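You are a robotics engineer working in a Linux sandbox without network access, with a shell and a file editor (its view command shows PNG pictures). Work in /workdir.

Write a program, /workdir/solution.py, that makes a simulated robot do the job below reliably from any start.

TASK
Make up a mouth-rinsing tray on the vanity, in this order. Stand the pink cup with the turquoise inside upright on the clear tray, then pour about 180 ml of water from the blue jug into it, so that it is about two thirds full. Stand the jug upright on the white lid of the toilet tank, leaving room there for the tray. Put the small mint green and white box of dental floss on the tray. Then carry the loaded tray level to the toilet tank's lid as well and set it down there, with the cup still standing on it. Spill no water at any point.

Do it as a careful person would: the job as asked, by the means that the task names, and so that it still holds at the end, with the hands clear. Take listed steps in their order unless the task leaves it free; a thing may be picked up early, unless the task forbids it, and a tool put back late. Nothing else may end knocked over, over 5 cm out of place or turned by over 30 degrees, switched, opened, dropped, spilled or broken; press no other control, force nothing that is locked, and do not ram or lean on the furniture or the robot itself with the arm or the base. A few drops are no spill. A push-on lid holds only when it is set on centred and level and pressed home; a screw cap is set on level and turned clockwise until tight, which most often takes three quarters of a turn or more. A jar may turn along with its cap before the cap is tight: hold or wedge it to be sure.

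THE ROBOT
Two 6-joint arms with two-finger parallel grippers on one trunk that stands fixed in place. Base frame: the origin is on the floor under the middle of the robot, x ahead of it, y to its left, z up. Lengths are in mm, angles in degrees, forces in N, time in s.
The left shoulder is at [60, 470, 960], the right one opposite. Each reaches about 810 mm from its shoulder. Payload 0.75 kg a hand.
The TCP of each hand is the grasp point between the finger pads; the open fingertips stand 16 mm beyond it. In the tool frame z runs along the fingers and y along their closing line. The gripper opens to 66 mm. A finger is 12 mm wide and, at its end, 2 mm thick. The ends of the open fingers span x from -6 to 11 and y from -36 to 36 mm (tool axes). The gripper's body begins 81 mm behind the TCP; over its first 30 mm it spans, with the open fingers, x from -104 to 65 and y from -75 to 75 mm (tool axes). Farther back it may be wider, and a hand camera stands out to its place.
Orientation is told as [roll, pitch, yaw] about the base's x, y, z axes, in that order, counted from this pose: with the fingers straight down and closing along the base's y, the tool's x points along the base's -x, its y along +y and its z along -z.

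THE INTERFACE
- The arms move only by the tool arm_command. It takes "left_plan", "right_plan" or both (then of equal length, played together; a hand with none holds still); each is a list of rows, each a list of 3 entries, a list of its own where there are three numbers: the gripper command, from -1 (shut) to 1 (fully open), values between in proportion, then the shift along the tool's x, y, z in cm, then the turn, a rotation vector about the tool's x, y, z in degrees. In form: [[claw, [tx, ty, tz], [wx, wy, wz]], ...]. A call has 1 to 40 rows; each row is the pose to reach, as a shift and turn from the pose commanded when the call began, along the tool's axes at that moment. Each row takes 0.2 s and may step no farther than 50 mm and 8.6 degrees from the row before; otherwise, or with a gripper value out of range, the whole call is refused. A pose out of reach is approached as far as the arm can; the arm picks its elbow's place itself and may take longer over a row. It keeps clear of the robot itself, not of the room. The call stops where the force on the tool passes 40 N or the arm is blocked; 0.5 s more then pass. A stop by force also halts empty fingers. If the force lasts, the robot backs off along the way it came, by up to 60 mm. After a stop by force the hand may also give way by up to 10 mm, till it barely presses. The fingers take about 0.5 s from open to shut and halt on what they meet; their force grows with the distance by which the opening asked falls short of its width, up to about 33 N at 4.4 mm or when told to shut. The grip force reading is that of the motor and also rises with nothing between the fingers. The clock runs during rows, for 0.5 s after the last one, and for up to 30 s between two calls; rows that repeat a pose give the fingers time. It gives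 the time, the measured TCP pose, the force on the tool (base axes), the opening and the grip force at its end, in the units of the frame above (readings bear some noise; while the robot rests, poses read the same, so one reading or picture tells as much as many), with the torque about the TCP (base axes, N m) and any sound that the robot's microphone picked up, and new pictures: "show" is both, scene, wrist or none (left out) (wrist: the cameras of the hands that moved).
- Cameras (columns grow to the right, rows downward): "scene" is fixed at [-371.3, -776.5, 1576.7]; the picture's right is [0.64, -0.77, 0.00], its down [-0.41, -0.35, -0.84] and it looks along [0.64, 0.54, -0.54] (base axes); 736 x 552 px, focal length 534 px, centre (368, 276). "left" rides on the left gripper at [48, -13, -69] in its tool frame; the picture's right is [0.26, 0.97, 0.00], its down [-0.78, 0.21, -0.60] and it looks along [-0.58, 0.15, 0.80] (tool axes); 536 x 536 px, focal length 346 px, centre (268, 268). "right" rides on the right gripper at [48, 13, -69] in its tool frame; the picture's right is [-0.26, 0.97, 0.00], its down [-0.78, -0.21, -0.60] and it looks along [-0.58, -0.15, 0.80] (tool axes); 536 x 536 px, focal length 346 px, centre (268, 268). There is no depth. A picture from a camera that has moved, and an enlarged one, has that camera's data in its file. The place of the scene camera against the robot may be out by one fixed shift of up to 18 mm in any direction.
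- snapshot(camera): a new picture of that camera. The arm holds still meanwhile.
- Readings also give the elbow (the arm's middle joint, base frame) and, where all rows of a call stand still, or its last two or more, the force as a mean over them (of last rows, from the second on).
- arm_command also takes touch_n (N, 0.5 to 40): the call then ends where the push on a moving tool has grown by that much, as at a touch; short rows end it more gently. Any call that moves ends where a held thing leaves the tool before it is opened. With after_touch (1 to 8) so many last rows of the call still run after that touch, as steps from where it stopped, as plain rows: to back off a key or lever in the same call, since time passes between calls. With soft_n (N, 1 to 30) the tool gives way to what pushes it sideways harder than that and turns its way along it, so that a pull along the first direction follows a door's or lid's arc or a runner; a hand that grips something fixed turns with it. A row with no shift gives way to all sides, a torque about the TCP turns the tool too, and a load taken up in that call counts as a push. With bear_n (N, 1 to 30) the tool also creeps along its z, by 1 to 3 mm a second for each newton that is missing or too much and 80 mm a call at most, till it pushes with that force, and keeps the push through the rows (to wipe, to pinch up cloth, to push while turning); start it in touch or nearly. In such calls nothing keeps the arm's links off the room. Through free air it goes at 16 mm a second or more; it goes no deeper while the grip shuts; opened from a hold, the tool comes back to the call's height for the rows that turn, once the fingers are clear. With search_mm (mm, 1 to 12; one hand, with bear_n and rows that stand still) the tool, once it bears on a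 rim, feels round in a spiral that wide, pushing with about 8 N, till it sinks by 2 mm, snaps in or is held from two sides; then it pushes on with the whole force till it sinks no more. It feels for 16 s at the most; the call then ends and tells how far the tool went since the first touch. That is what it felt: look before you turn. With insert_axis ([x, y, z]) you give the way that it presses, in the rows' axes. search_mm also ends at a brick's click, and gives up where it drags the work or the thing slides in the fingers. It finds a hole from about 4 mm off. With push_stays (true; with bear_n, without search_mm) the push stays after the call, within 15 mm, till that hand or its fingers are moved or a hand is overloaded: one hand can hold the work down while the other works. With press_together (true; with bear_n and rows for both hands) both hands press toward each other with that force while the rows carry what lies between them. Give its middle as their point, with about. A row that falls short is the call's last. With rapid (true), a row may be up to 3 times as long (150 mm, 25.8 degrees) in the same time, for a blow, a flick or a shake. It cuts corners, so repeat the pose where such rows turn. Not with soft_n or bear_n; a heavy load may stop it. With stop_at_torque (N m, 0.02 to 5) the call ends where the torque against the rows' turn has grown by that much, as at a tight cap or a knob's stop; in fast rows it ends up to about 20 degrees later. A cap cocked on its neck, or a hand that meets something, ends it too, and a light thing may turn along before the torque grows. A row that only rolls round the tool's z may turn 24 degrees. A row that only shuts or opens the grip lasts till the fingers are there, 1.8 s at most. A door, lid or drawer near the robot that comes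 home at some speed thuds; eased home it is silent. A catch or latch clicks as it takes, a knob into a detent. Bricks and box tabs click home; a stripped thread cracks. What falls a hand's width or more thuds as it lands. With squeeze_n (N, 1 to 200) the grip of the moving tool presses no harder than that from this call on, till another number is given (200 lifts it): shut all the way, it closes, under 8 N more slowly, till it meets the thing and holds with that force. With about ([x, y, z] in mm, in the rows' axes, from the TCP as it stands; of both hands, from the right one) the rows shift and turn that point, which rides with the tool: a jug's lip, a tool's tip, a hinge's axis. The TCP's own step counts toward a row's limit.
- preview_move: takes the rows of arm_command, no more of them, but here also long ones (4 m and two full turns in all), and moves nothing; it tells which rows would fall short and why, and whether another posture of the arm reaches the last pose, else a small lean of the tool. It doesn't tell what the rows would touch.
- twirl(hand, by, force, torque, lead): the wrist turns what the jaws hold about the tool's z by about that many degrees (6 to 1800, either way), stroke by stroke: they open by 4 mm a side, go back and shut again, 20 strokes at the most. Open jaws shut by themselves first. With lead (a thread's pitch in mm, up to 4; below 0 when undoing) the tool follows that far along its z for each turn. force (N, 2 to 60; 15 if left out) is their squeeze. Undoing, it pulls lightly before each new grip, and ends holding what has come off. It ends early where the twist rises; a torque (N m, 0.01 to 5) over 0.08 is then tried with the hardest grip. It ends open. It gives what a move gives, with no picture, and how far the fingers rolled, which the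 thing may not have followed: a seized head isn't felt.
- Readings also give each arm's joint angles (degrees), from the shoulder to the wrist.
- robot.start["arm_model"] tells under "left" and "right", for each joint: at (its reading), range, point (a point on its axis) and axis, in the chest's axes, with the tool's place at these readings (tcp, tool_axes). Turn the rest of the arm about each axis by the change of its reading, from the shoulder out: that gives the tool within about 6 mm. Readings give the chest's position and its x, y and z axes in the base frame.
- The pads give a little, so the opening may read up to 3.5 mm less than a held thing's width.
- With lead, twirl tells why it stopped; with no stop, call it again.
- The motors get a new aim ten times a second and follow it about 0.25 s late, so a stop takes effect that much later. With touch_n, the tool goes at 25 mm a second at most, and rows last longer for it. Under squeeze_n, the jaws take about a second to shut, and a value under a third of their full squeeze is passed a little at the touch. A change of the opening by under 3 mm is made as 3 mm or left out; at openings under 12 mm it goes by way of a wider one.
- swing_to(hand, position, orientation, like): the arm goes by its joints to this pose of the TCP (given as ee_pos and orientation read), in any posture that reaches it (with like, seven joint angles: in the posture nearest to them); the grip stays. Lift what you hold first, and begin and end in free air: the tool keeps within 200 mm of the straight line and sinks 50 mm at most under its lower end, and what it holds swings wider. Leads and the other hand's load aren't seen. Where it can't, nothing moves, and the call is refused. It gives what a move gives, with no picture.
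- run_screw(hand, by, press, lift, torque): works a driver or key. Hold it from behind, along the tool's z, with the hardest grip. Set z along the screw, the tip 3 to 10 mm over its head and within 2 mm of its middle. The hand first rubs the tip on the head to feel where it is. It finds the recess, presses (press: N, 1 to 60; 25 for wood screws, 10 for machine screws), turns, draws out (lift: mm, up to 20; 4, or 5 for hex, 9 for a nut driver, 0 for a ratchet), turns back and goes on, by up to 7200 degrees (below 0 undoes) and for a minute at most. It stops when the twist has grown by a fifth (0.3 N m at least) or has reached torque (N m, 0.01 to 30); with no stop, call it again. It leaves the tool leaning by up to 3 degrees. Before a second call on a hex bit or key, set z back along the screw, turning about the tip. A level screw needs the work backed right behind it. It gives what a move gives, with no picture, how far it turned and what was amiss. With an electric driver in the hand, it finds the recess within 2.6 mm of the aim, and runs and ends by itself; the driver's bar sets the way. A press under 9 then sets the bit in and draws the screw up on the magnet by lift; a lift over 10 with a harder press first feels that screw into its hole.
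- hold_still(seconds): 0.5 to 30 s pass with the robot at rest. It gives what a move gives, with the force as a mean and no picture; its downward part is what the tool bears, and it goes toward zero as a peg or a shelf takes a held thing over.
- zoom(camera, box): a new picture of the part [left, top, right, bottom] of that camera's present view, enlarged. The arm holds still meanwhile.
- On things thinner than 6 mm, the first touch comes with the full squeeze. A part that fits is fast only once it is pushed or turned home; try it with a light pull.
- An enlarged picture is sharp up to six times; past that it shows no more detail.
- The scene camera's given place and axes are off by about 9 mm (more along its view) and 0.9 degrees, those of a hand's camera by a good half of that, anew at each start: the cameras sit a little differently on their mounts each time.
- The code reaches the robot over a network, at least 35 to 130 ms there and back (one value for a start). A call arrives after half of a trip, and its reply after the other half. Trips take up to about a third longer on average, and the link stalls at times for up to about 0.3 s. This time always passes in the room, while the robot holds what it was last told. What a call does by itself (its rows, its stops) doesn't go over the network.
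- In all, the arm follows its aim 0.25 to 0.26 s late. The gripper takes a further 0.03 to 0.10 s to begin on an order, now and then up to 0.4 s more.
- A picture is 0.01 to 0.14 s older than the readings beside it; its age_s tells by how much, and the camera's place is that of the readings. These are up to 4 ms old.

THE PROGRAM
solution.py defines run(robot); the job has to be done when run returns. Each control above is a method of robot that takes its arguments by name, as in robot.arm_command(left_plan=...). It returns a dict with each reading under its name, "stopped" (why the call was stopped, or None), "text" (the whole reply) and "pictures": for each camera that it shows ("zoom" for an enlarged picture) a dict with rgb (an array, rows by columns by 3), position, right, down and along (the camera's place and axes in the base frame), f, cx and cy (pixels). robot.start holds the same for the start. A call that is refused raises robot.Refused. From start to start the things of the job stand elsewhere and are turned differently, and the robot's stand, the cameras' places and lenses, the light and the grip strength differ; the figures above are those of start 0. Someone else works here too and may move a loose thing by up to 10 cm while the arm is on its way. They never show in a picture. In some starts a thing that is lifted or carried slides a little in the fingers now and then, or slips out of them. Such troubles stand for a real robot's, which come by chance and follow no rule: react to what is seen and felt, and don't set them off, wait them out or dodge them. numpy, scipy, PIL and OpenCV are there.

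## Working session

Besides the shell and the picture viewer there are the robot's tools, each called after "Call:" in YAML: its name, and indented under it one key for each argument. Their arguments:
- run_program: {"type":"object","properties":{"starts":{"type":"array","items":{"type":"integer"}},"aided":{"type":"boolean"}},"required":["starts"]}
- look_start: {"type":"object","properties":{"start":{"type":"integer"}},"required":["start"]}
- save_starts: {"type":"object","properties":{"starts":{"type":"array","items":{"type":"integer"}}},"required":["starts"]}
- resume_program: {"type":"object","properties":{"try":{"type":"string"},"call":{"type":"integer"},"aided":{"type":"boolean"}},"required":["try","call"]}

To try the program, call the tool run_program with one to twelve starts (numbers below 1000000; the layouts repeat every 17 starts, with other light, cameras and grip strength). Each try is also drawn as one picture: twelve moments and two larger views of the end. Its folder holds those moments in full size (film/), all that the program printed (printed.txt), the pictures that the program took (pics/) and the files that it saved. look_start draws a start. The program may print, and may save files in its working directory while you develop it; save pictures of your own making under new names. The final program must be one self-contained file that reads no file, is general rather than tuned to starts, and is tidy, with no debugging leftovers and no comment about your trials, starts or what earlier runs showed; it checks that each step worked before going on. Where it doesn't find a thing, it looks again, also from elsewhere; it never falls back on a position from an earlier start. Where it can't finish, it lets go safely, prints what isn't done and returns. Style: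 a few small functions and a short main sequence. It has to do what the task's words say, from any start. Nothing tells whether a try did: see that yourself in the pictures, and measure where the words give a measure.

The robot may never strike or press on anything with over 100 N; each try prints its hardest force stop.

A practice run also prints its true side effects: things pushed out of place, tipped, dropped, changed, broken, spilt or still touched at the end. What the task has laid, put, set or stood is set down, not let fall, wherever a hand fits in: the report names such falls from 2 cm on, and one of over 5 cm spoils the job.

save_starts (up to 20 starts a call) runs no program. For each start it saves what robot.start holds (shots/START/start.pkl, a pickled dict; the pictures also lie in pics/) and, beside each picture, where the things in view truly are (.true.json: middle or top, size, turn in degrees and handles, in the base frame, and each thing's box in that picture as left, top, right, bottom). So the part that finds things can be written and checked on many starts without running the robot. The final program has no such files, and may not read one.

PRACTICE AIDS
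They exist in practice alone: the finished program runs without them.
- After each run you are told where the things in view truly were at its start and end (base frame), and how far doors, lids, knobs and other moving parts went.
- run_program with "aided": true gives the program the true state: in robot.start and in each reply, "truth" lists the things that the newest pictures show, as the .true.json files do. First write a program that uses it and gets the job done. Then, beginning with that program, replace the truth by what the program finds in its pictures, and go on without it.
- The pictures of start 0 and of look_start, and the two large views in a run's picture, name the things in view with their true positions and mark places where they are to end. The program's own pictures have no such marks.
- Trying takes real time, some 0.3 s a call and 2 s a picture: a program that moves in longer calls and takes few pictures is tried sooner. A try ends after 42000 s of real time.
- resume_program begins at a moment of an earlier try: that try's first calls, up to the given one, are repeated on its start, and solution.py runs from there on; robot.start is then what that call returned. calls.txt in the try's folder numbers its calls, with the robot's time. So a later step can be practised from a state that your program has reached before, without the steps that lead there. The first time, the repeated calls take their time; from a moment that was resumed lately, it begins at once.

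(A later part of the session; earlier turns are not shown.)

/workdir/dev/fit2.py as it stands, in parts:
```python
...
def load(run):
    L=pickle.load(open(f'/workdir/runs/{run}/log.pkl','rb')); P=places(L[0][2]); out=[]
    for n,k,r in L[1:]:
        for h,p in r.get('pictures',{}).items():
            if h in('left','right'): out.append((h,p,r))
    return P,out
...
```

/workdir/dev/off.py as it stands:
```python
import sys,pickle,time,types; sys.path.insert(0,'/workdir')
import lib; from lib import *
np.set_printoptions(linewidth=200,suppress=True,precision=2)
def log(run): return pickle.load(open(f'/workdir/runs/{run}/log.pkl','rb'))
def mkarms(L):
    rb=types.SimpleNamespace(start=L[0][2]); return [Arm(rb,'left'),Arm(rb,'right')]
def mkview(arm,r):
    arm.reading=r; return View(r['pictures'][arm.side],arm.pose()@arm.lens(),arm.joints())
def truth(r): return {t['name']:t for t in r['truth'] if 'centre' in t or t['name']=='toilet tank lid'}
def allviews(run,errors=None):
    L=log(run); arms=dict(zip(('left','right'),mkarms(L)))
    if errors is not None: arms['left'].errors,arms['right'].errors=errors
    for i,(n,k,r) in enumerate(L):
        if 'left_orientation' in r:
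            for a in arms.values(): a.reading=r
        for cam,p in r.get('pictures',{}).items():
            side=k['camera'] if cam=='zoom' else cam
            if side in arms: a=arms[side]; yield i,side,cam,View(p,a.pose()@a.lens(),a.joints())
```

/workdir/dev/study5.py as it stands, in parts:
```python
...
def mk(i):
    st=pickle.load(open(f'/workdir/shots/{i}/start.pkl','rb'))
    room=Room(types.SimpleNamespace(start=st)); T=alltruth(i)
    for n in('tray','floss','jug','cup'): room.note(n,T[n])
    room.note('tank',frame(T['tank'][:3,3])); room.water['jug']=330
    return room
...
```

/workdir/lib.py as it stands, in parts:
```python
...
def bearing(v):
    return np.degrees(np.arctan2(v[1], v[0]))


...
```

```bash
cd /workdir && cat src/d_find.py; cat dev/t_cmd.py dev/t_tau.py; ls; ls runs 2>/dev/null | tail -5
```

```text
# ---------------------------------------------------------------- telling where things stand

TRAY_SIZE, TRAY_FLOOR = np.array([200.0, 105, 28]), 4.0
TANK_SIZE, TANK_TOP = np.array([222.0, 520]), 720.0
FLOSS_SIZE = np.array([42.0, 18, 48])
MINT = [(140, 174)]
HANDLE = np.array([[r, 0, 117] for r in range(66, 90, 4)] + [[87, 0, z] for z in range(45, 117, 6)], float)


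def slab(length, width, corner, low, high):
    """Corner points of a box whose upright edges are rounded."""
    flat = corner * AROUND[1::3] + np.sign(AROUND[1::3]) * [length / 2 - corner, width / 2 - corner, 0]
    return np.vstack([flat + low * Z, flat + high * Z])


FLOSS_LID = np.vstack([slab(31 + 2 * out, 7 + 2 * out, out, 41.3 - up, 42.7 + up)
                       for out, up in 5.25 * AROUND[0:19:6, :2]])


def grid(length, width, height):
    return np.array([[x * length, y * width, height] for x in np.linspace(-0.5, 0.5, 7) for y in np.linspace(-0.5, 0.5, 7)])


def from_above(view, image, middle, span, scale):
    """An image laid out on the level plane through middle, scale mm to the cell, x across and y down."""
    steps = scale * np.arange(-round(span / scale), round(span / scale) + 1)
    points = middle + steps[None, :, None] * X + steps[:, None, None] * Y
    return sample(image, view.project(points)).astype(np.float32)


def edge_fields(view, layer, middle, span, scale):
    """Seen from above: which way lines run (as a doubled angle), and which way the layer's image rises."""
    fine = from_above(view, view.hsv[..., 2], middle, span, scale / 2)
    down, across = np.gradient(cv2.GaussianBlur(fine, (0, 0), 0.7) - cv2.GaussianBlur(fine, (0, 0), 3))
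    moments = cv2.GaussianBlur(np.dstack([across ** 2 - down ** 2, 2 * across * down, across ** 2 + down ** 2]), (0, 0), 2)
    lines = (moments[..., :2] / (moments[..., 2:] + 0.12))[::2, ::2]
    image, usable = (from_above(view, a, middle, span, scale) for a in layer(view))
    slopes = 4 * np.dstack(np.gradient(cv2.GaussianBlur(image, (0, 0), 1.4))[::-1])
    weights = cv2.erode(usable, np.ones((7, 7))) / np.hypot(np.linalg.norm(slopes, axis=2), 1)
    return np.dstack([lines, slopes * weights[..., None]])


def find_rectangle(views, layer, middle, span, size, yaws, scale):
    """The level rectangle within span of middle that has a line along each side, and stands out inside of these.

    layer: gives an image of a view in which it stands out, and the part to go by. Returns a pose and a score.
    """
    reach = scale * round((span + np.hypot(*size) / 2) / scale + 8)
    fields = [edge_fields(view, layer, middle, reach, scale) for view in views]
    count, best = len(fields[0]), (-np.inf,)
    half = np.round(np.asarray(size) / 2 / scale).astype(int)
    within = np.hypot(*(np.mgrid[:count, :count] - count // 2)) * scale <= span
    for yaw in yaws:
        spin, total = cv2.getRotationMatrix2D((count // 2, count // 2), yaw, 1), 1.0 * within
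        turned = np.array([cv2.warpAffine(field, spin, (count, count)) for field in fields])
        for k in range(4):
            out, twice = (heading(n * (yaw + 90 * k))[:2].astype(np.float32) for n in (1, 2))
            edge = (np.maximum(turned[..., :2] @ twice, 0) ** 2 * (0.15 - turned[..., 2:] @ out)).mean(0)
            side = cv2.blur(np.rot90(edge, k).copy(), (1, int(0.8 * half[1 - k % 2]) * 2 + 1))
            total *= (np.rot90(np.roll(side, -half[k % 2], 1), -k).clip(0) + 0.01) ** 0.25
        row, column = np.unravel_index(total.argmax(), total.shape)
        if total[row, column] > best[0]:
            offset = (np.array([column, row, count // 2]) - count // 2) * scale
            best = total[row, column], frame(middle, turn(yaw * Z)) @ frame(offset)
    return best[1], best[0]


def tint_layer(view):
    """How greenish the pale parts of a view are: the clear tray shows by its tint."""
    tint = np.log(view.rgb[..., 1].clip(20) / view.rgb[..., 0].clip(20)).clip(-0.1, 0.1)
    return tint / 0.015, (view.hsv[..., 2] > 100) & (view.hsv[..., 1] < 0.25)


def bright_layer(view):
    fingers = cv2.morphologyEx(view.dark.astype(np.uint8), cv2.MORPH_OPEN, np.ones((9, 9)))
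    return np.log(view.hsv[..., 2].clip(20)) / 0.1, 1 - fingers


def sight_tray(views, near, span):
    rim, yaws = raised(near, TRAY_SIZE[2]), np.arange(-90, 90, 2.0)
    for reach, scale in ((span, 2.0), (6, 0.8)):
        rim, score = find_rectangle(views, tint_layer, rim[:3, 3], reach, TRAY_SIZE[:2], yaws, scale)
        yaws = bearing(rim[:, 0]) + np.arange(-2, 2.1, 0.4)
        print('tray score', score)
    return raised(rim, -TRAY_SIZE[2]) if score > 0.15 else None


def sight_tank(views, near, span):
    edge, score = find_rectangle(views, bright_layer, near[:3, 3] - 5 * Z, span, TANK_SIZE, range(-10, 11), 2.5)
    print('tank score', score)
    return raised(edge, 5) if score > 0.2 else None


def sight_floss(view, near, span):
    """The pose of the foot of the standing floss box, by its mint green lid, or None."""
    paint = np.maximum(view.rgb[..., 1] - view.rgb[..., 0], 0)
    count, labels, stats, _ = cv2.connectedComponentsWithStats(view.coloured(MINT).astype(np.uint8))
    for label in sorted(range(1, count), key=lambda k: -stats[k, cv2.CC_STAT_AREA])[:8]:
        points = view.onto(np.argwhere(labels == label)[:, ::-1], near[2, 3] + FLOSS_SIZE[2] - 4)[:, :2]
        if len(points) < 80 or np.linalg.norm(points.mean(0) - near[:2, 3]) > span + 10:
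            continue
        spread, ways = np.linalg.eigh(np.cov(points.T))
        if 8 ** 2 < spread[1] < 18 ** 2:
            guess = frame([*points.mean(0), near[2, 3]], turn(bearing(ways[:, 1]) * Z))
            pose, _, share = fit_outline(view, paint, [FLOSS_LID], guess, (8, 8, 2, 0.1, 0.1, 20), (8, 6, 4, 3, 3))
            if share > 0.7:
                return pose
    return None


def handle_bearing(views, jug):
    """Which way the standing jug's handle points."""
    bearings = np.arange(-180, 180, 2.0)
    points = np.array([HANDLE @ turn(b * Z).T for b in bearings]) + jug[:3, 3]
    votes = 0
    for view in views:
        evidence = view.evidence(JUG.hues)
        body = view.project(apply(jug, np.vstack(JUG.parts))).astype(np.int32)
        cv2.fillConvexPoly(evidence, cv2.convexHull(body), 0)
        votes += sample(evidence, view.project(points)).mean(1)
    return bearings[gaussian_filter1d(votes, 1, mode="wrap").argmax()]


def sight(name, views, near, span):
    """The pose of a thing that stands within span of the pose near, or None."""
    if name in ("tray", "tank"):
        return (sight_tray if name == "tray" else sight_tank)(views, near, span)
    if name == "floss":
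        poses = [pose for view in views if (pose := sight_floss(view, near, span)) is not None]
    else:
        poses = [found[0] for view in views if (found := sight_vessel(view, VESSELS[name], near, span, STANDING))]
    if not poses:
        return None
    place = frame([*np.median(poses, axis=0)[:2, 3], near[2, 3]])
    yaw = bearing(near[:, 0])
    if name == "floss":
        yaw += wrapped(bearing(poses[-1][:, 0]) - yaw, 180)
    elif name == "jug" and len(views) > 1:
        yaw = handle_bearing(views, place)
    return place @ spun(yaw)


# ---------------------------------------------------------------- measuring water

def bore(vessel, height):
    bottom, top, floor = vessel.inside
    return np.interp(height, (floor, vessel.height), (bottom, top))


def volume(vessel, level):
    """The water (ml) in an upright vessel that is filled to a level."""
    heights = np.linspace(vessel.inside[2], level, 100)
    return np.pi * np.mean(bore(vessel, heights) ** 2) * np.ptp(heights) / 1000


def capacity(angle):
    """The water (ml) that the jug keeps when it is tipped by an angle."""
    heights = np.linspace(JUG.inside[2], JUG.height, 100)
    radii = bore(JUG, heights)
    chord = np.clip((radii[-1] - (JUG.height - heights) / np.tan(np.radians(angle))) / radii, -1, 1)
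    return np.mean(radii ** 2 * (np.arccos(chord) - chord * np.sqrt(1 - chord ** 2))) * np.ptp(heights) / 1000


def brim_angle(water):
    """How far the jug is tipped when this much water just reaches its lip."""
    return brentq(lambda angle: capacity(angle) - np.clip(water, 1, 850), 1, 89)


def water_line(view, vessel, pose):
    """The height at which the far inner wall of a vessel turns grey, or None if it shows no such line."""
    heights = np.arange(vessel.height - 6, 20, -0.25)
    wall = bore(vessel, heights)[:, None, None] * AROUND + heights[:, None, None] * Z
    eye = apply(inverse(pose), view.camera[:3, 3])
    mouth = wall + (eye - wall) * (vessel.height - wall[..., 2:]) / (eye[2] - wall[..., 2:])
    open_to_view = np.linalg.norm(mouth[..., :2], axis=2) < vessel.inside[1] - 3
    grey = (view.rgb[..., 0] + 3) / (view.rgb.max(2) + 10)
    steps = 10 * gaussian_filter1d(sample(grey, view.project(apply(pose, wall))), 4, axis=0, order=1)
    scores = (steps.clip(-0.15, 0.15) * open_to_view).sum(1) / np.maximum(open_to_view.sum(1), 14)
    print('level', vessel.name, heights[scores.argmax()], scores.max().round(3), np.sort(scores[abs(heights - heights[scores.argmax()]) > 4])[-1].round(3))
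    return heights[scores.argmax()] if scores.max() > 0.06 else None


def water_in(views, vessel, near):
    """The water (ml) in a standing vessel, or None."""
    lines = [water_line(view, vessel, found[0]) for view in views if (found := sight_vessel(view, vessel, near, 20))]
    lines = [height for height in lines if height is not None]
    return volume(vessel, np.median(lines)) if lines else None
from off import *
run,side,a0,a1=sys.argv[1],sys.argv[2],int(sys.argv[3]),int(sys.argv[4]); nrow=int(sys.argv[5])
L=log(run); a=mkarms(L)[side=='right']; aim=a.read_pose()
np.set_printoptions(precision=1)
def torques(a,r):
    q=a.joints(); F=np.array(r[side+'_ft_force']); P=lambda q:a.forward(q)[:3,3]/1000
    return np.array([(P(q+.01*d)-P(q))@F/np.radians(.01) for d in np.eye(6)])
for i in range(1,min(a1+1,len(L))):
    n,k,r=L[i]
    if n!='arm_command' or side+'_plan' not in k: continue
    a.reading=r; aims=[aim@frame(np.array(t)*10,turn(w)) for c,t,w in k[side+'_plan']]
    aim=a.read_pose() if r['stopped'] else aims[-1]
    if i>=a0:
        Q=a.backward(np.array(aims))
        print(i,len(Q),'cmd',' '.join(f'{q[1]:.1f}/{q[2]:.1f}' for q in Q[:nrow]),'.. end',Q[-1][1:3],'got',a.joints()[1:3],'tau',torques(a,r)[1:3],'F',np.array(r[side+'_ft_force']),(r['stopped'] or '')[:18])
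from off import *
def jac(a,q):
    P0=a.forward(q); J=[]
    for d in np.eye(6):
        P=a.forward(q+.01*d); J.append(np.r_[(P[:3,3]-P0[:3,3])/1000,np.radians(turn_vector(P[:3,:3]@P0[:3,:3].T))]/np.radians(.01))
    return np.array(J)
def grav(a,q):
    s=np.radians(q[1]); f=np.radians(q[1]+q[2]-90); e=300*np.sin(s)+60*np.cos(s); w=e+300*np.cos(f)
    P=a.forward(q); u=heading(a.sign*q[0]); h=P[:3,2]@u; hx=P[:3,0]@u
    return 9.81e-3*(0.79*(206*np.sin(s)+21*np.cos(s))+0.32*(e+105*np.cos(f))+0.41*(e+251*np.cos(f))+0.115*(w+47*h)+0.6*(w+115*h)),w
if __name__=='__main__':
  np.set_printoptions(precision=1)
  for spec in sys.argv[1:]:
    run,side,a0,a1=spec.split(':'); a0,a1=int(a0),int(a1)
    L=log(run); a=mkarms(L)[side=='right']; aim=a.read_pose(); print(run)
    for i in range(1,min(a1+1,len(L))):
        n,k,r=L[i]
        if n!='arm_command' or side+'_plan' not in k: continue
        a.reading=r; c,t,w=k[side+'_plan'][-1]; cmd=aim@frame(np.array(t)*10,turn(w))
        aim=a.read_pose() if r['stopped'] else cmd
        if i>=a0:
            q=a.joints(); tau=jac(a,q)@np.r_[r[side+'_ft_force'],r[side+'_torque']]; g,w=grav(a,q)
            print(i,'q',q[[1,2,4]],'lag',(q-a.backward(cmd))[[1,2,4]],'tau',tau[[1,2,4]],'G %.2f sum %.1f wrist %.0f'%(g,g+tau[1],w),'|F| %.0f'%np.linalg.norm(r[side+'_ft_force']),'STOP'*bool(r['stopped']))
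__pycache__
build.sh
dev
lib.py
pics
runs
shots
solution.py
src
start0
summ.py
020_start13
021_start12
021_start13
021_start15
021_start7
```

```bash
cd /workdir/dev && python3 t_tau.py 021_start12:left:88:104 021_start15:left:86:100 021_start15:right:115:127 021_start7:right:84:100 021_start13:right:84:100; for r in 021_start12 021_start15; do sed -n '/fill_cup/,$p' ../runs/$r/notes.txt | cut -c1-170; done
```

```text
021_start12
92 q [38.5 57.7 59.4] lag [-0.5 -0.2  0.3] tau [-2.3 -1.4 -0. ] G 8.16 sum 5.9 wrist 532 |F| 4 
94 q [38.7 57.8 59.3] lag [-0.3 -0.2  0.2] tau [-0.8  1.3  1.4] G 8.17 sum 7.4 wrist 533 |F| 9 
95 q [45.8 53.1 57.4] lag [-0.2 -0.1  0.5] tau [-0.2  2.6  2.7] G 8.60 sum 8.4 wrist 553 |F| 13 
96 q [49.9 49.1 56.6] lag [-0.2 -0.1  0.5] tau [-0.5  2.2  2.6] G 8.83 sum 8.3 wrist 564 |F| 13 
97 q [50.  49.  56.6] lag [-0.1 -0.2  0.5] tau [0.5 3.2 3.1] G 8.84 sum 9.3 wrist 565 |F| 16 
98 q [50.5 43.9 62.1] lag [3.2 0.2 0.4] tau [8.2 5.  1. ] G 8.88 sum 17.1 wrist 569 |F| 13 
99 q [50.1 43.9 63.2] lag [ -0.1   0.3 -20.6] tau [2.2 3.3 2.6] G 8.86 sum 11.1 wrist 568 |F| 11 STOP
100 q [50.  44.9 63.3] lag [ 4.6  2.3 -0.3] tau [-1.1 -1.9 -1.3] G 8.84 sum 7.8 wrist 567 |F| 8 STOP
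101 q [49.7 45.4 63.5] lag [ 4.3  2.9 -0. ] tau [ 0.8 -0.3 -0.6] G 8.82 sum 9.6 wrist 566 |F| 5 STOP
021_start15
91 q [33.  66.9 59.4] lag [-0.4  0.   0.6] tau [1.8 6.  4.4] G 7.70 sum 9.5 wrist 509 |F| 22 
93 q [33.1 66.9 58.8] lag [-0.3  0.1  0.1] tau [-1.1 -0.   0.6] G 7.71 sum 6.6 wrist 510 |F| 4 
94 q [39.2 64.1 55.6] lag [-0.2 -0.3  0.8] tau [1.1 5.5 4.3] G 8.11 sum 9.2 wrist 528 |F| 22 
95 q [42.5 62.4 53.8] lag [-0.3 -0.   0.8] tau [1.3 5.5 4.3] G 8.31 sum 9.7 wrist 537 |F| 22 
96 q [42.5 62.4 53.6] lag [-0.2 -0.   0.6] tau [0.  2.9 2.7] G 8.31 sum 8.3 wrist 537 |F| 13 
97 q [42.7 57.8 58.6] lag [2.7 0.4 0.3] tau [7.8 5.6 1.6] G 8.37 sum 16.2 wrist 542 |F| 14 
98 q [46.4 50.1 57.2] lag [-0.   0.4  0.6] tau [1.5 2.8 2.3] G 8.68 sum 10.2 wrist 557 |F| 10 
99 q [46.3 51.1 56. ] lag [0.8 0.3 0.3] tau [-0.4 -2.6 -2. ] G 8.67 sum 8.3 wrist 556 |F| 14 
100 q [46.3 52.  54.6] lag [ 1.  -0.8  1.1] tau [0.8 0.4 0.2] G 8.67 sum 9.5 wrist 555 |F| 2 
021_start15
115 q [44.1 57.1 81.3] lag [-0.1 -1.   0.7] tau [-2.5 -1.3  0.5] G 8.23 sum 5.8 wrist 546 |F| 5 
117 q [38.5 57.2 57.2] lag [-0.4 -0.9  0.5] tau [-4.6 -3.8 -1.3] G 8.20 sum 3.6 wrist 532 |F| 9 
119 q [38.4 57.8 56.6] lag [-0.5 -0.3 -0. ] tau [-4.  -3.4 -1.2] G 8.19 sum 4.2 wrist 532 |F| 9 
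120 q [45.8 52.8 55. ] lag [-0.4 -0.4  0.4] tau [-2.3 -1.1  0.1] G 8.63 sum 6.3 wrist 554 |F| 4 
121 q [50.5 47.6 55. ] lag [-0.3 -0.9  0.7] tau [-2.3 -0.9  0.2] G 8.90 sum 6.6 wrist 567 |F| 4 
122 q [50.8 47.4 55.1] lag [ 0.  -1.   0.8] tau [0.5 3.4 3. ] G 8.91 sum 9.4 wrist 567 |F| 18 
123 q [51.  42.9 60.5] lag [ 3.1 -0.1  0.6] tau [8.1 6.4 2.6] G 8.94 sum 17.1 wrist 570 |F| 16 
124 q [50.8 42.9 61.1] lag [  4.   -0.2 -46.2] tau [-0.9 -1.6 -1.1] G 8.92 sum 8.0 wrist 570 |F| 8 STOP
125 q [50.9 43.4 61.1] lag [ 3.5  1.4 -0.3] tau [0.5 0.4 0.5] G 8.92 sum 9.4 wrist 570 |F| 1 STOP
126 q [50.8 44.6 61.2] lag [ 1.2  2.3 -0.2] tau [0.8 0.8 0.5] G 8.89 sum 9.7 wrist 569 |F| 2 STOP
021_start7
85 q [46.  49.8 90.2] lag [ 1.1 -0.9  0.4] tau [ 0.3  0.1 -0.1] G 8.29 sum 8.6 wrist 556 |F| 1 
86 q [45.9 53.5 83.5] lag [ 0.3 -0.8  0.6] tau [-1.5 -2.4 -1.7] G 8.33 sum 6.8 wrist 553 |F| 12 
88 q [37.6 59.2 56.4] lag [-0.4 -0.6  0.4] tau [-3.3 -2.5 -0.6] G 8.12 sum 4.8 wrist 528 |F| 7 
90 q [37.6 59.3 56.3] lag [-0.3 -0.5  0.3] tau [-3.5 -2.2 -0.3] G 8.12 sum 4.6 wrist 528 |F| 6 
91 q [44.3 55.6 54.1] lag [-0.3 -0.2  0.7] tau [-0.1  2.5  2.4] G 8.53 sum 8.4 wrist 548 |F| 12 
92 q [48.4 51.8 52.9] lag [-0.3 -0.1  0.5] tau [-0.2  2.5  2.6] G 8.77 sum 8.6 wrist 559 |F| 14 
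93 q [48.5 51.6 53. ] lag [-0.2 -0.3  0.6] tau [0.2 3.4 3.3] G 8.78 sum 9.0 wrist 560 |F| 17 
94 q [48.5 47.6 57.5] lag [ 2.5  1.2 -0.4] tau [8.8 6.5 2.2] G 8.80 sum 17.6 wrist 563 |F| 16 
95 q [ 48.1  45.2 108.6] lag [ 2.5 -0.4  0.2] tau [5.9 4.4 0.7] G 8.20 sum 14.1 wrist 563 |F| 16 
96 q [32.1 45.2 89.9] lag [ 3.1 -0.4  0.9] tau [ 4.8  0.6 -2. ] G 7.47 sum 12.2 wrist 503 |F| 15 
97 q [26.3 45.5 79.9] lag [ 2.5 -0.1  0.3] tau [ 0.4 -5.1 -5.5] G 7.11 sum 7.5 wrist 472 |F| 31 
98 q [23.8 85.6 41.3] lag [2.5 0.  0.5] tau [ 5.7  2.  -0.5] G 6.90 sum 12.6 wrist 459 |F| 13 
021_start13
84 q [17.  80.  55.2] lag [-0.5  0.3  0.7] tau [1.  4.7 3.3] G 6.44 sum 7.4 wrist 443 |F| 15 
86 q [42.  60.6 79.4] lag [-0.3  0.4  0. ] tau [-0.8  2.8  3.7] G 8.09 sum 7.2 wrist 538 |F| 19 
88 q [28.5 82.6 58.3] lag [ 1.7 -0.  -0. ] tau [ 0.9 -4.4 -3.5] G 7.06 sum 8.0 wrist 476 |F| 20 
89 q [22.3 93.1 48.4] lag [ 1.7 -0.1  0.1] tau [ 2.8 -2.7 -2.7] G 6.66 sum 9.5 wrist 440 |F| 20 
91 q [37.5 59.7 55.2] lag [-0.4  0.5 -0. ] tau [2.1 6.  4.2] G 8.12 sum 10.2 wrist 528 |F| 24 
93 q [37.5 59.6 55.3] lag [-0.4  0.4  0. ] tau [1.3 4.7 3.6] G 8.13 sum 9.4 wrist 528 |F| 19 
94 q [44.5 54.8 53.1] lag [-0.4  0.1  0.3] tau [-0.9  1.7  2.1] G 8.56 sum 7.6 wrist 549 |F| 12 
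95 q [48.7 50.4 52.6] lag [-0.4 -0.5  0.5] tau [-3.8 -2.7 -0.8] G 8.81 sum 5.0 wrist 561 |F| 7 
96 q [48.7 50.5 52.5] lag [-0.4 -0.4  0.4] tau [-3.  -1.1  0.2] G 8.81 sum 5.8 wrist 561 |F| 6 
97 q [48.6 45.8 58.2] lag [2.3 0.4 0.5] tau [6.8 5.7 2.5] G 8.83 sum 15.6 wrist 564 |F| 14 
98 q [ 48.6  44.9 104.2] lag [ 2.7 -0.6 -0.2] tau [ 0.4 -4.8 -5.9] G 8.27 sum 8.7 wrist 564 |F| 29 
99 q [34.5 45.4 94. ] lag [ 3.  -0.2  0.4] tau [ 1.9 -4.1 -5.7] G 7.60 sum 9.5 wrist 515 |F| 31 
100 q [26.5 46.5 78.4] lag [ 2.5  0.9 -0.4] tau [ 3.6 -1.5 -3.6] G 7.15 sum 10.7 wrist 474 |F| 20 
[81 245s] STEP fill_cup real 373s
[89 279s] note jug [580.   23.6 780. ] -178 err [ 9.  -6.4  0. ] yaw 2 tilt 0
[89 279s] level jug 59.25 0.15 0.015
[89 279s] level jug 59.0 0.15 0.012
[89 279s] level jug 58.75 0.148 0.011
[89 279s] note jug [502.5   2.  780. ] -158 err [-68.5 -28.    0. ] yaw 22 tilt 0
[89 279s] note jug [580.   23.6 780. ] -178 err [ 9.  -6.4  0. ] yaw 2 tilt 0
[89 279s] note jug [502.5   2.  780. ] -158 err [-68.5 -28.    0. ] yaw 22 tilt 0
[89 279s] note jug [580.   23.6 780. ] -178 err [ 9.  -6.4  0. ] yaw 2 tilt 0
[89 279s] note jug [502.5   2.  780. ] -138 err [-68.5 -28.    0. ] yaw 42 tilt 0
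[89 279s] note jug [580.   23.6 780. ] -178 err [ 9.  -6.4  0. ] yaw 2 tilt 0
[93 299s] approach jug 30.39783399222344 [-0.7  0.2  0. ]
[97 310s] width 6.2
[99 313s] Trouble: the left arm was stopped: stopped in row 3 (left hand): the force on the tool passed its limit at 40 N (the readings are from after the stop); the comm
[99 313s] STEP recover real 468s
[100 315s] Trouble: the left arm was stopped: stopped in row 4 (left hand): the force on the tool passed its limit at 40 N (the readings are from after the stop); the com
[100 315s] STEP recover real 470s
[101 316s] Trouble: the left arm was stopped: stopped in row 4 (left hand): the force on the tool passed its limit at 40 N (the readings are from after the stop); the com
[101 316s] Traceback (most recent call last):
  File "/workdir/dev/wrap.py", line 45, in main
    try: lib.run(rb)
         ~~~~~~~^^^^
  File "/workdir/runs/021_start12/lib.py", line 1421, in run
    in_order = attempt(robot, undone(room)[0][0] if in_order else recover, room)
  File "/workdir/dev/wrap.py", line 37, in tried
    if fails[0]>=limit: raise SystemError('dev limit')
                        ^^^^^^^^^^^^^^^^^^^^^^^^^^^^^^
SystemError: dev limit

[80 233s] STEP fill_cup real 371s
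[88 267s] note jug [573.1  65.  780. ] -94 err [ 4.6 -2.   0. ] yaw 0 tilt 0
[88 267s] level jug 59.25 0.15 0.012
[88 267s] level jug 59.5 0.15 0.026
[88 267s] level jug 58.5 0.15 0.008
[88 267s] note jug [547.5   7.  780. ] -94 err [-21.  -59.9   0. ] yaw 0 tilt 0
[88 267s] note jug [573.1  65.  780. ] -94 err [ 4.6 -2.   0. ] yaw 0 tilt 0
[88 267s] note jug [547.5   7.  780. ] -94 err [-21.  -59.9   0. ] yaw 0 tilt 0
[88 267s] note jug [573.1  65.  780. ] -94 err [ 4.6 -2.   0. ] yaw 0 tilt 0
[88 267s] note jug [547.5   7.  780. ] -74 err [-21.  -59.9   0. ] yaw 20 tilt 0
[88 267s] note jug [573.1  65.  780. ] -94 err [ 4.6 -2.   0. ] yaw 0 tilt 0
[88 267s] note jug [547.5   7.  780. ] -74 err [-21.  -59.9   0. ] yaw 20 tilt 0
[88 267s] note jug [573.1  65.  780. ] -94 err [ 4.6 -2.   0. ] yaw 0 tilt 0
[88 267s] note jug [547.5   7.  780. ] -114 err [-21.  -59.9   0. ] yaw -20 tilt 0
[88 267s] note jug [573.1  65.  780. ] -94 err [ 4.6 -2.   0. ] yaw 0 tilt 0
[92 286s] approach jug 30.39783399222341 [0.1 0.1 0. ]
[96 294s] width 5.6
[101 305s] lower -6 [ 0.7 -0.5  3.3]
[102 306s] lower -2 [ 1.1 -0.9  6.5]
[103 307s] lower 2 [ 1.5 -0.8  6.2]
[104 309s] lower 6 [ 1.5 -0.6  7.6]
[108 316s] STEP fill_cup real 499s
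[116 349s] note jug [548.8   6.  780. ] -114 err [ 4.2 -2.2  0. ] yaw 0 tilt 0
[116 349s] level jug 59.0 0.15 0.027
[116 349s] level jug 59.25 0.15 0.03
[116 349s] level jug 59.0 0.15 0.016
[118 355s] approach jug 30.39783399222341 [-0.1  0.3  0. ]
[122 366s] width 5.6
[124 370s] Trouble: the right arm was stopped: stopped in row 5 (right hand): the force on the tool passed its limit at 40 N (the readings are from after the stop); the c
[124 370s] STEP recover real 604s
[125 371s] Trouble: the right arm was stopped: stopped in row 3 (right hand): the force on the tool passed its limit at 40 N (the readings are from after the stop); the c
[125 371s] STEP recover real 607s
[126 373s] Trouble: the right arm was stopped: stopped in row 4 (right hand): the force on the tool passed its limit at 40 N (the readings are from after the stop); the c
[126 373s] Traceback (most recent call last):
  File "/workdir/dev/wrap.py", line 45, in main
    try: lib.run(rb)
         ~~~~~~~^^^^
  File "/workdir/runs/021_start15/lib.py", line 1421, in run
    in_order = attempt(robot, undone(room)[0][0] if in_order else recover, room)
  File "/workdir/dev/wrap.py", line 37, in tried
    if fails[0]>=limit: raise SystemError('dev limit')
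                        ^^^^^^^^^^^^^^^^^^^^^^^^^^^^^^
SystemError: dev limit
```

```bash
cd /workdir/dev && python3 t_cmd.py 021_start12 left 96 100 40; python3 t_cmd.py 021_start15 right 121 125 40;  python3 t_cmd.py 021_start15 left 91 98 40; cat study7.py; cat off.py
```

```text
96 12 cmd 43.9/52.4 43.5/51.8 43.5/50.9 43.5/50.1 43.5/49.4 43.5/48.9 43.5/48.7 46.7/49.2 47.5/49.2 48.4/49.2 49.2/49.2 50.1/49.2 .. end [50.1 49.2] got [49.9 49.1] tau [-0.9  1.8] F [-9.5  9.1  2.9] 
97 5 cmd 50.1/49.2 50.1/49.2 50.1/49.2 50.1/49.2 50.1/49.2 .. end [50.1 49.2] got [50. 49.] tau [0.2 2.9] F [-11.4  11.2   1.5] 
98 8 cmd 48.2/48.5 47.6/47.9 47.5/47.0 47.4/46.1 47.3/45.3 47.3/44.6 47.3/44.1 47.3/43.7 .. end [47.3 43.7] got [50.5 43.9] tau [8.5 5.2] F [ -1.6   0.7 -12.9] 
99 25 cmd 45.3/43.9 44.5/43.9 43.7/43.9 47.1/44.8 47.1/45.6 47.1/46.6 47.1/47.7 47.1/48.5 47.1/49.0 47.1/49.2 47.1/49.2 44.8/48.7 43.7/48.1 43.7/47.4 43.7/46.6 43.7/45.7 43.7/44.8 43.7/44.1 43.7/43.6 43.7/43.2 43.7/43.1 47.9/43.6 48.7/43.6 49.4/43.6 50.2/43.6 .. end [50.2 43.6] got [50.1 43.9] tau [1.7 2.8] F [-7.9  7.1 -1.8] stopped in row 3 (
100 9 cmd 46.2/43.7 45.4/43.7 48.9/44.7 48.9/45.6 48.9/46.5 48.9/47.1 46.9/45.8 45.4/43.6 45.4/42.5 .. end [45.4 42.5] got [50.  44.9] tau [-1.4 -2.3] F [ 6.2 -5.6  1.5] stopped in row 4 (
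121 12 cmd 44.3/52.0 44.0/51.3 44.0/50.4 44.0/49.6 44.0/48.9 44.0/48.3 44.0/48.0 47.2/48.5 48.1/48.5 49.0/48.5 49.9/48.5 50.8/48.5 .. end [50.8 48.5] got [50.5 47.6] tau [-2.7 -1.3] F [-1.5 -0.6  4.2] 
122 5 cmd 50.8/48.5 50.8/48.5 50.8/48.5 50.8/48.5 50.8/48.5 .. end [50.8 48.5] got [50.8 47.4] tau [0.5 3.4] F [-12.8 -12.6   1.2] 
123 8 cmd 48.9/47.8 48.3/47.2 48.1/46.3 48.0/45.4 48.0/44.6 48.0/43.9 47.9/43.3 47.9/43.0 .. end [47.9 43. ] got [51.  42.9] tau [8.3 6.6] F [ -8.1  -6.7 -11.8] 
124 40 cmd 47.0/43.2 47.2/43.2 46.8/43.1 47.2/43.2 47.1/43.2 46.8/43.1 47.1/43.2 47.1/43.2 46.8/43.1 47.1/43.2 47.1/43.2 46.8/43.1 47.0/43.2 47.0/43.2 46.8/43.1 47.0/43.2 47.0/43.2 46.8/43.1 46.9/43.1 46.9/43.1 46.8/43.1 46.9/43.1 46.8/43.1 46.8/43.1 46.8/43.1 46.8/43.1 46.8/43.1 46.8/43.1 46.8/43.1 46.8/43.1 46.8/43.1 46.8/43.1 46.9/43.1 46.8/43.1 46.8/43.1 47.0/43.1 46.8/43.1 46.8/43.1 47.0/43.1 46.8/43.1 .. end [46.8 43.1] got [50.8 42.9] tau [-1.4 -2.2] F [6.  5.5 1.5] stopped in row 5 (
125 8 cmd 47.4/42.9 46.8/42.6 46.0/42.2 45.9/42.0 45.9/42.0 45.9/41.9 45.9/41.8 47.3/42.0 .. end [47.3 42. ] got [50.9 43.4] tau [-0.  -0.1] F [ 0.5 -0.1  0. ] stopped in row 3 (
91 36 cmd -21.7/108.0 -20.8/107.3 -19.5/106.3 -17.7/105.0 -16.0/103.7 -14.2/102.4 -12.4/101.1 -10.7/99.7 -8.9/98.4 -7.1/97.1 -5.4/95.8 -3.6/94.5 -1.9/93.2 -0.1/91.9 1.7/90.5 3.4/89.2 5.2/87.9 7.0/86.6 8.7/85.3 10.5/84.0 12.2/82.7 14.0/81.3 15.8/80.0 17.5/78.7 19.3/77.4 21.1/76.1 22.8/74.8 24.6/73.5 26.3/72.1 28.1/70.8 29.7/69.7 31.0/68.7 31.9/68.0 32.5/67.5 33.2/67.0 33.4/66.9 .. end [33.4 66.9] got [33.  66.9] tau [1.7 5.9] F [-15.2  15.9  -2.8] 
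93 5 cmd 33.4/66.9 33.4/66.9 33.4/66.9 33.4/66.9 33.4/66.9 .. end [33.4 66.9] got [33.1 66.9] tau [-1.3 -0.3] F [-1.5  2.3  2.3] 
94 8 cmd 34.0/66.9 34.7/66.7 35.8/66.2 36.9/65.7 37.8/65.2 38.6/64.8 39.2/64.5 39.4/64.4 .. end [39.4 64.4] got [39.2 64.1] tau [0.8 5.2] F [-17.1  13.9   0.3] 
95 7 cmd 39.5/64.5 40.0/64.2 40.8/63.7 41.5/63.3 42.1/62.9 42.5/62.6 42.8/62.4 .. end [42.8 62.4] got [42.5 62.4] tau [1.  5.2] F [-17.   13.9   0.7] 
96 5 cmd 42.8/62.4 42.8/62.4 42.8/62.4 42.8/62.4 42.8/62.4 .. end [42.8 62.4] got [42.5 62.4] tau [-0.4  2.4] F [-9.4  8.7  2.1] 
97 8 cmd 42.4/62.2 41.6/61.6 40.6/60.7 40.1/59.7 40.1/58.9 40.0/58.2 40.0/57.6 40.0/57.4 .. end [40.  57.4] got [42.7 57.8] tau [8.  5.8] F [ -3.2   3.9 -12.6] 
98 16 cmd 39.4/56.7 39.4/56.4 39.4/55.8 39.4/54.9 39.4/53.8 39.4/52.8 39.4/51.7 39.4/50.8 39.4/50.0 39.4/49.4 39.4/49.2 43.1/49.7 43.9/49.7 44.7/49.7 45.6/49.7 46.4/49.7 .. end [46.4 49.7] got [46.4 50.1] tau [1.  2.3] F [-6.5  7.  -0.9] 
import sys; sys.path[:0]=['/workdir/dev']
from study5 import *
import lib
from t_tau import grav
def desc(arm,room,load,f):
    g,r=f; Q=arm.joints_for(r@g)
    S=[grav(arm,q)[0]+4.4e-3*np.hypot(*(p[:2,3]-arm.shoulder[:2])) for q,p in zip(Q,r)]
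    return f"{arm.side} p{180-tilt(g):.0f} at{bearing((r[0]@g)[:3,3]-r[0][:3,3]):.0f} c{comfort(arm,room,load,g,in_steps(r)):.0f} q{Q[0][1:3]} S "+' '.join(f'{s:.1f}' for s in (S[:2]+S[5:6]+S[15:] if len(S)>15 else S))
def one(i):
    room=mk(i); left,right=room.left,room.right; out=[str(i)]; t=time.time()
    s,f=tell(left,room,CUP_LOAD,ways_to(tray_places(room,[(35,7)],range(0,360,20))),'cup'); room.note('cup',f[1][-1])
    f=plan(right,room,JUG_LOAD,serving_ways(room))
    if not f:
        def take(arm,room,load,ways):
            f=plan(arm,room,load,ways); out.append('FETCH '+desc(arm,room,load,f)); arm.hold=Hold(load,f[0],0,{})
        def put(arm,room,route): arm.hold=None; room.note('jug',route[-1]); out.append(f"to {route[-1][:2,3]} hb {bearing(route[-1][:,0]):.0f}")
        lib.take,lib.put=take,put
        try: lib.fetch_jug(room)
        except Trouble as e: return ' | '.join(out+[str(e)])
        f=plan(right,room,JUG_LOAD,serving_ways(room))
    out.append(desc(right,room,JUG_LOAD,f))
    right.hold=Hold(JUG_LOAD,f[0],0,{}); right.goal=right.joints_for(f[1][18]@f[0]); del room.at['jug'],room.at['handle']
    s,f=tell(right,room,JUG_LOAD,ways_to_tank(room),'stow'); out.append(s+(f" q{right.joints_for(f[1][-1]@f[0])[1:3]}" if f else ''))
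    return ' | '.join(out)+f' t{time.time()-t:.0f}'
if __name__=='__main__':
    from multiprocessing import Pool
    for r in Pool(2).imap(one,range(17)): print(r)
import sys,pickle,time,types; sys.path.insert(0,'/workdir')
import lib; from lib import *
np.set_printoptions(linewidth=200,suppress=True,precision=2)
def log(run): return pickle.load(open(f'/workdir/runs/{run}/log.pkl','rb'))
def mkarms(L):
    rb=types.SimpleNamespace(start=L[0][2]); return [Arm(rb,'left'),Arm(rb,'right')]
def mkview(arm,r):
    arm.reading=r; return View(r['pictures'][arm.side],arm.pose()@arm.lens(),arm.joints())
def truth(r): return {t['name']:t for t in r['truth'] if 'centre' in t or t['name']=='toilet tank lid'}
def allviews(run,errors=None):
    L=log(run); arms=dict(zip(('left','right'),mkarms(L)))
    if errors is not None: arms['left'].errors,arms['right'].errors=errors
    for i,(n,k,r) in enumerate(L):
        if 'left_orientation' in r:
            for a in arms.values(): a.reading=r
        for cam,p in r.get('pictures',{}).items():
            side=k['camera'] if cam=='zoom' else cam
            if side in arms: a=arms[side]; yield i,side,cam,View(p,a.pose()@a.lens(),a.joints())
```

```bash
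cd /workdir/dev && cat study5.py; python3 - <<'P'
from study5 import *
import pickle
for i in range(17):
    r=mk(i); print(i,{k:(r.at[k][:2,3].round().astype(int).tolist(),round(bearing(r.at[k][:,0]))) for k in('jug','tray','cup','floss','tank')})
s=pickle.load(open('/workdir/shots/0/start.pkl','rb'))
print([(j['range']) for j in s['arm_model']['right']['joints']] if 'joints' in s['arm_model']['right'] else s['arm_model']['right'])
P
```

```text
import sys; sys.path[:0]=['/workdir/dev']
from drv import *
import types,itertools,dataclasses
np.set_printoptions(linewidth=220,suppress=True,precision=0)
END=dataclasses.replace(FLOSS_LOAD,grips=list(wall_grips(32*Z,0,(0,15,30,45),0)),opening=58)
def mk(i):
    st=pickle.load(open(f'/workdir/shots/{i}/start.pkl','rb'))
    room=Room(types.SimpleNamespace(start=st)); T=alltruth(i)
    for n in('tray','floss','jug','cup'): room.note(n,T[n])
    room.note('tank',frame(T['tank'][:3,3])); room.water['jug']=330
    return room
def tell(arm,room,load,ways,tag=''):
    t=time.time(); f=plan(arm,room,load,ways)
    if not f: return f'{tag} NONE',None
    g,r=f
    return f"{tag} p{180-tilt(g):.0f} c{comfort(arm,room,load,g,in_steps(r)):.0f} t{time.time()-t:.0f}",f
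def one(i):
    room=mk(i); left,right=room.left,room.right; out=[str(i)]
    s,f=tell(left,room,CUP_LOAD,ways_to(tray_places(room,[(35,7)],range(0,360,20))),'cup'); out.append(s); room.note('cup',f[1][-1])
    pw,tw=pour_ways(room),ways_to_tank(room)
    def ways(start,grip):
        stows=[route[-1]@grip for route in tw(start,grip)]
        return pw(start,grip) if right.leeway(np.array(stows)).max()>3 else []
    s,f=tell(right,room,JUG_LOAD,ways,'jug'); out.append(s)
    if f:
        right.hold=Hold(JUG_LOAD,f[0],0,{}); right.goal=right.joints_for(f[1][3]@f[0]); del room.at['jug'],room.at['handle']
        s,f=tell(right,room,JUG_LOAD,tw,'stow'); out.append(s); right.hold=None
    room.note('jug',f[1][-1] if f else tank_places(room,(-10,),-160,(90,))[0])
    s,f=tell(left,room,FLOSS_LOAD,ways_to(tray_places(room,[(-62,0)],(90,270,70,110,250,290))),'floss'); out.append(s); room.note('floss',f[1][-1])
    s,f=tell(right,room,TRAY_LOAD,ways_to(tank_places(room,(-10,-28),50,(90,270)),(35,)),f'tray'); out.append(s+('' if not f else f" {(inverse(room.at['tank'])@f[1][-1])[0,3]:.0f} {bearing(f[1][-1][:,0]):.0f} g{f[0][:2,3]} lee {right.leeway(f[1]@f[0])} hb {bearing(room.at['jug'][:,0]):.0f}"))
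    return ' | '.join(out)
if __name__=='__main__':
    from multiprocessing import Pool
    for r in Pool(2).imap(one,range(17)): print(r)
0 {'jug': ([515, -3], -99), 'tray': ([330, -20], 0), 'cup': ([307, 90], 170), 'floss': ([232, 314], 46), 'tank': ([676, -493], 0)}
1 {'jug': ([521, -20], 180), 'tray': ([330, -20], 0), 'cup': ([313, 99], -13), 'floss': ([252, 318], 123), 'tank': ([676, -493], 0)}
2 {'jug': ([514, -33], 77), 'tray': ([290, -47], -168), 'cup': ([271, 169], 48), 'floss': ([263, 295], 135), 'tank': ([676, -493], 0)}
3 {'jug': ([521, -20], 180), 'tray': ([296, -46], -179), 'cup': ([271, 178], -5), 'floss': ([353, 105], -122), 'tank': ([676, -493], 0)}
4 {'jug': ([517, 6], 86), 'tray': ([330, 30], 0), 'cup': ([268, 137], -96), 'floss': ([312, 218], -98), 'tank': ([676, -443], 0)}
5 {'jug': ([521, -20], 180), 'tray': ([330, -20], 0), 'cup': ([301, 124], -164), 'floss': ([234, 279], 107), 'tank': ([676, -493], 0)}
6 {'jug': ([521, -20], 180), 'tray': ([330, -20], 0), 'cup': ([260, 90], -90), 'floss': ([228, 254], 58), 'tank': ([676, -493], 0)}
7 {'jug': ([521, 30], 180), 'tray': ([330, 30], 0), 'cup': ([260, 140], -90), 'floss': ([300, 210], 177), 'tank': ([676, -443], 0)}
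8 {'jug': ([518, -62], 93), 'tray': ([330, -20], 0), 'cup': ([330, 97], -98), 'floss': ([296, 201], 142), 'tank': ([676, -493], 0)}
9 {'jug': ([521, -20], 180), 'tray': ([330, -20], 0), 'cup': ([312, 106], 44), 'floss': ([233, 206], -14), 'tank': ([676, -493], 0)}
10 {'jug': ([521, -44], 97), 'tray': ([333, -51], -1), 'cup': ([293, 114], -97), 'floss': ([253, 254], -13), 'tank': ([676, -493], 0)}
11 {'jug': ([521, 30], 180), 'tray': ([330, 30], 0), 'cup': ([262, 183], 6), 'floss': ([371, 142], 50), 'tank': ([676, -443], 0)}
12 {'jug': ([571, 30], 180), 'tray': ([333, 20], -180), 'cup': ([310, 140], -90), 'floss': ([300, 325], -62), 'tank': ([726, -443], 0)}
13 {'jug': ([571, -20], 180), 'tray': ([380, -20], 0), 'cup': ([302, 116], -174), 'floss': ([280, 311], 17), 'tank': ([726, -493], 0)}
14 {'jug': ([517, 49], 94), 'tray': ([330, 30], 0), 'cup': ([260, 140], -90), 'floss': ([275, 263], -180), 'tank': ([676, -443], 0)}
15 {'jug': ([568, 67], -94), 'tray': ([380, 30], 0), 'cup': ([359, 142], -86), 'floss': ([293, 311], 27), 'tank': ([726, -443], 0)}
16 {'jug': ([521, 30], 180), 'tray': ([330, 30], 0), 'cup': ([267, 216], 76), 'floss': ([349, 117], -148), 'tank': ([676, -443], 0)}
{'at': [38.84, 0.36, 0.0, 86.33, 0.1, 93.81, 38.74], 'range': [[-175.0, 175.0], [-104.0, 70.0], [0.0, 0.0], [2.0, 178.0], [-175.0, 175.0], [-105.0, 126.0], [-175.0, 175.0]], 'point': [[60.0, -470.0, -48.0], [60.0, -470.0, 0.0], [60.0, -470.0, 0.0], [107.9, -431.5, 299.6], [263.4, -306.2, 311.2], [341.1, -243.6, 317.0], [340.3, -244.1, 212.2]], 'axis': [[0.0, 0.0, 1.0], [-0.6271, 0.7789, 0.0], [0.0, 0.0, 0.0], [-0.6271, 0.7789, 0.0], [0.7776, 0.6261, 0.0578], [-0.6272, 0.7788, 0.0018], [-0.0078, -0.004, -1.0]], 'slides': [False, False, False, False, False, False, False], 'tcp': [339.6, -244.4, 117.2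], 'tool_axes': [[-1.0, -0.0011, 0.007], [-0.0011, 1.0, -0.004], [-0.007, -0.004, -1.0]]}
```

```bash
cd /workdir/dev && time python3 study7.py
```

```text
0 | right p30 at165 c15 q[42.45 62.5 ] S 11.2 11.3 10.2 9.9 9.9 9.8 9.9 9.3 9.0 9.1 9.2 | stow p30 c20 t0 q[39.77 79.94] t4
1 | right p25 at-81 c13 q[41.91 61.9 ] S 11.1 11.2 10.0 9.8 9.8 7.9 8.0 8.5 9.2 9.8 10.3 | stow p25 c20 t0 q[40.38 77.04] t4
2 | right p25 at153 c17 q[40.54 64.42] S 11.0 11.0 10.1 9.8 9.8 9.3 9.4 8.7 8.3 8.3 8.5 | stow p25 c15 t0 q[40.94 75.96] t6
3 | right p25 at-91 c14 q[42.05 61.64] S 11.1 11.2 10.0 9.7 9.8 7.1 7.1 7.5 8.3 9.0 9.5 | stow p25 c21 t0 q[40.37 77.06] t6
4 | right p30 at150 c10 q[45.41 56.99] S 11.5 11.5 10.5 9.8 9.8 10.0 10.1 9.9 9.9 10.1 10.4 | stow p30 c20 t0 q[38.73 81.93] t6
5 | right p25 at-81 c13 q[41.91 61.9 ] S 11.1 11.2 10.0 9.8 9.8 7.9 8.0 8.5 9.2 9.8 10.3 | stow p25 c20 t0 q[40.38 77.04] t4
6 | right p25 at-81 c13 q[41.91 61.9 ] S 11.1 11.2 10.0 9.8 9.8 7.9 8.0 8.5 9.2 9.8 10.3 | stow p25 c20 t0 q[40.38 77.04] t4
7 | right p30 at-79 c3 q[48.85 50.5 ] S 11.8 11.8 10.4 9.7 9.6 9.4 9.4 9.5 9.9 10.3 10.6 | stow p30 c19 t0 q[41.72 76.19] t7
8 | right p25 at159 c15 q[36.21 72.27] S 10.5 10.6 9.7 9.6 9.6 9.1 9.2 9.0 9.1 9.4 9.7 | stow p25 c15 t0 q[40.96 75.93] t5
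9 | right p25 at-81 c13 q[41.91 61.9 ] S 11.1 11.2 10.0 9.8 9.8 7.9 8.0 8.5 9.2 9.8 10.3 | stow p25 c20 t0 q[40.38 77.04] t9
10 | right p25 at153 c18 q[39.83 65.72] S 10.9 11.0 10.0 9.8 9.8 9.4 9.5 8.9 8.6 8.7 8.9 | stow p25 c15 t1 q[41.1  75.66] t4
11 | right p30 at-79 c3 q[48.85 50.5 ] S 11.8 11.8 10.4 9.7 9.6 9.4 9.4 9.5 9.9 10.3 10.6 | stow p30 c19 t0 q[41.72 76.19] t5
12 | FETCH left p30 at79 c7 q[47.17 53.67] S 11.7 11.7 11.2 11.2 | to [496.   9.] hb -140 | right p30 at164 c14 q[41.48 64.28] S 11.1 11.2 10.1 9.9 9.9 9.8 9.9 9.7 9.8 10.0 10.2 | stow p30 c5 t0 q[46.57 66.84] t10
13 | right p30 at-79 c2 q[49.02 50.18] S 11.8 11.8 10.5 9.7 9.6 8.7 8.7 9.1 9.7 10.2 10.6 | stow p30 c11 t0 q[48.36 63.35] t2
14 | FETCH left p25 at-177 c14 q[37.04 70.78] S 10.6 10.7 10.9 10.8 | to [491.   9.] hb 94 | right p25 at170 c13 q[42.79 60.29] S 11.2 11.2 10.3 9.7 9.7 10.3 10.3 10.1 10.1 10.3 10.5 | stow p25 c17 t0 q[40.15 77.46] t10
15 | FETCH left p30 at-163 c11 q[40.93 65.3 ] S 11.1 11.2 11.5 11.5 | to [541.   9.] hb -94 | right p30 at160 c2 q[49.52 49.23] S 11.8 11.9 10.8 9.6 9.5 10.4 10.5 10.4 10.5 10.8 11.0 | stow p30 c5 t0 q[46.58 66.81] t4
16 | right p30 at-79 c3 q[48.85 50.5 ] S 11.8 11.8 10.4 9.7 9.6 9.4 9.4 9.5 9.9 10.3 10.6 | stow p30 c19 t0 q[41.72 76.19] t5
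real	0m50.703s
user	1m10.065s
sys	0m0.793s
```

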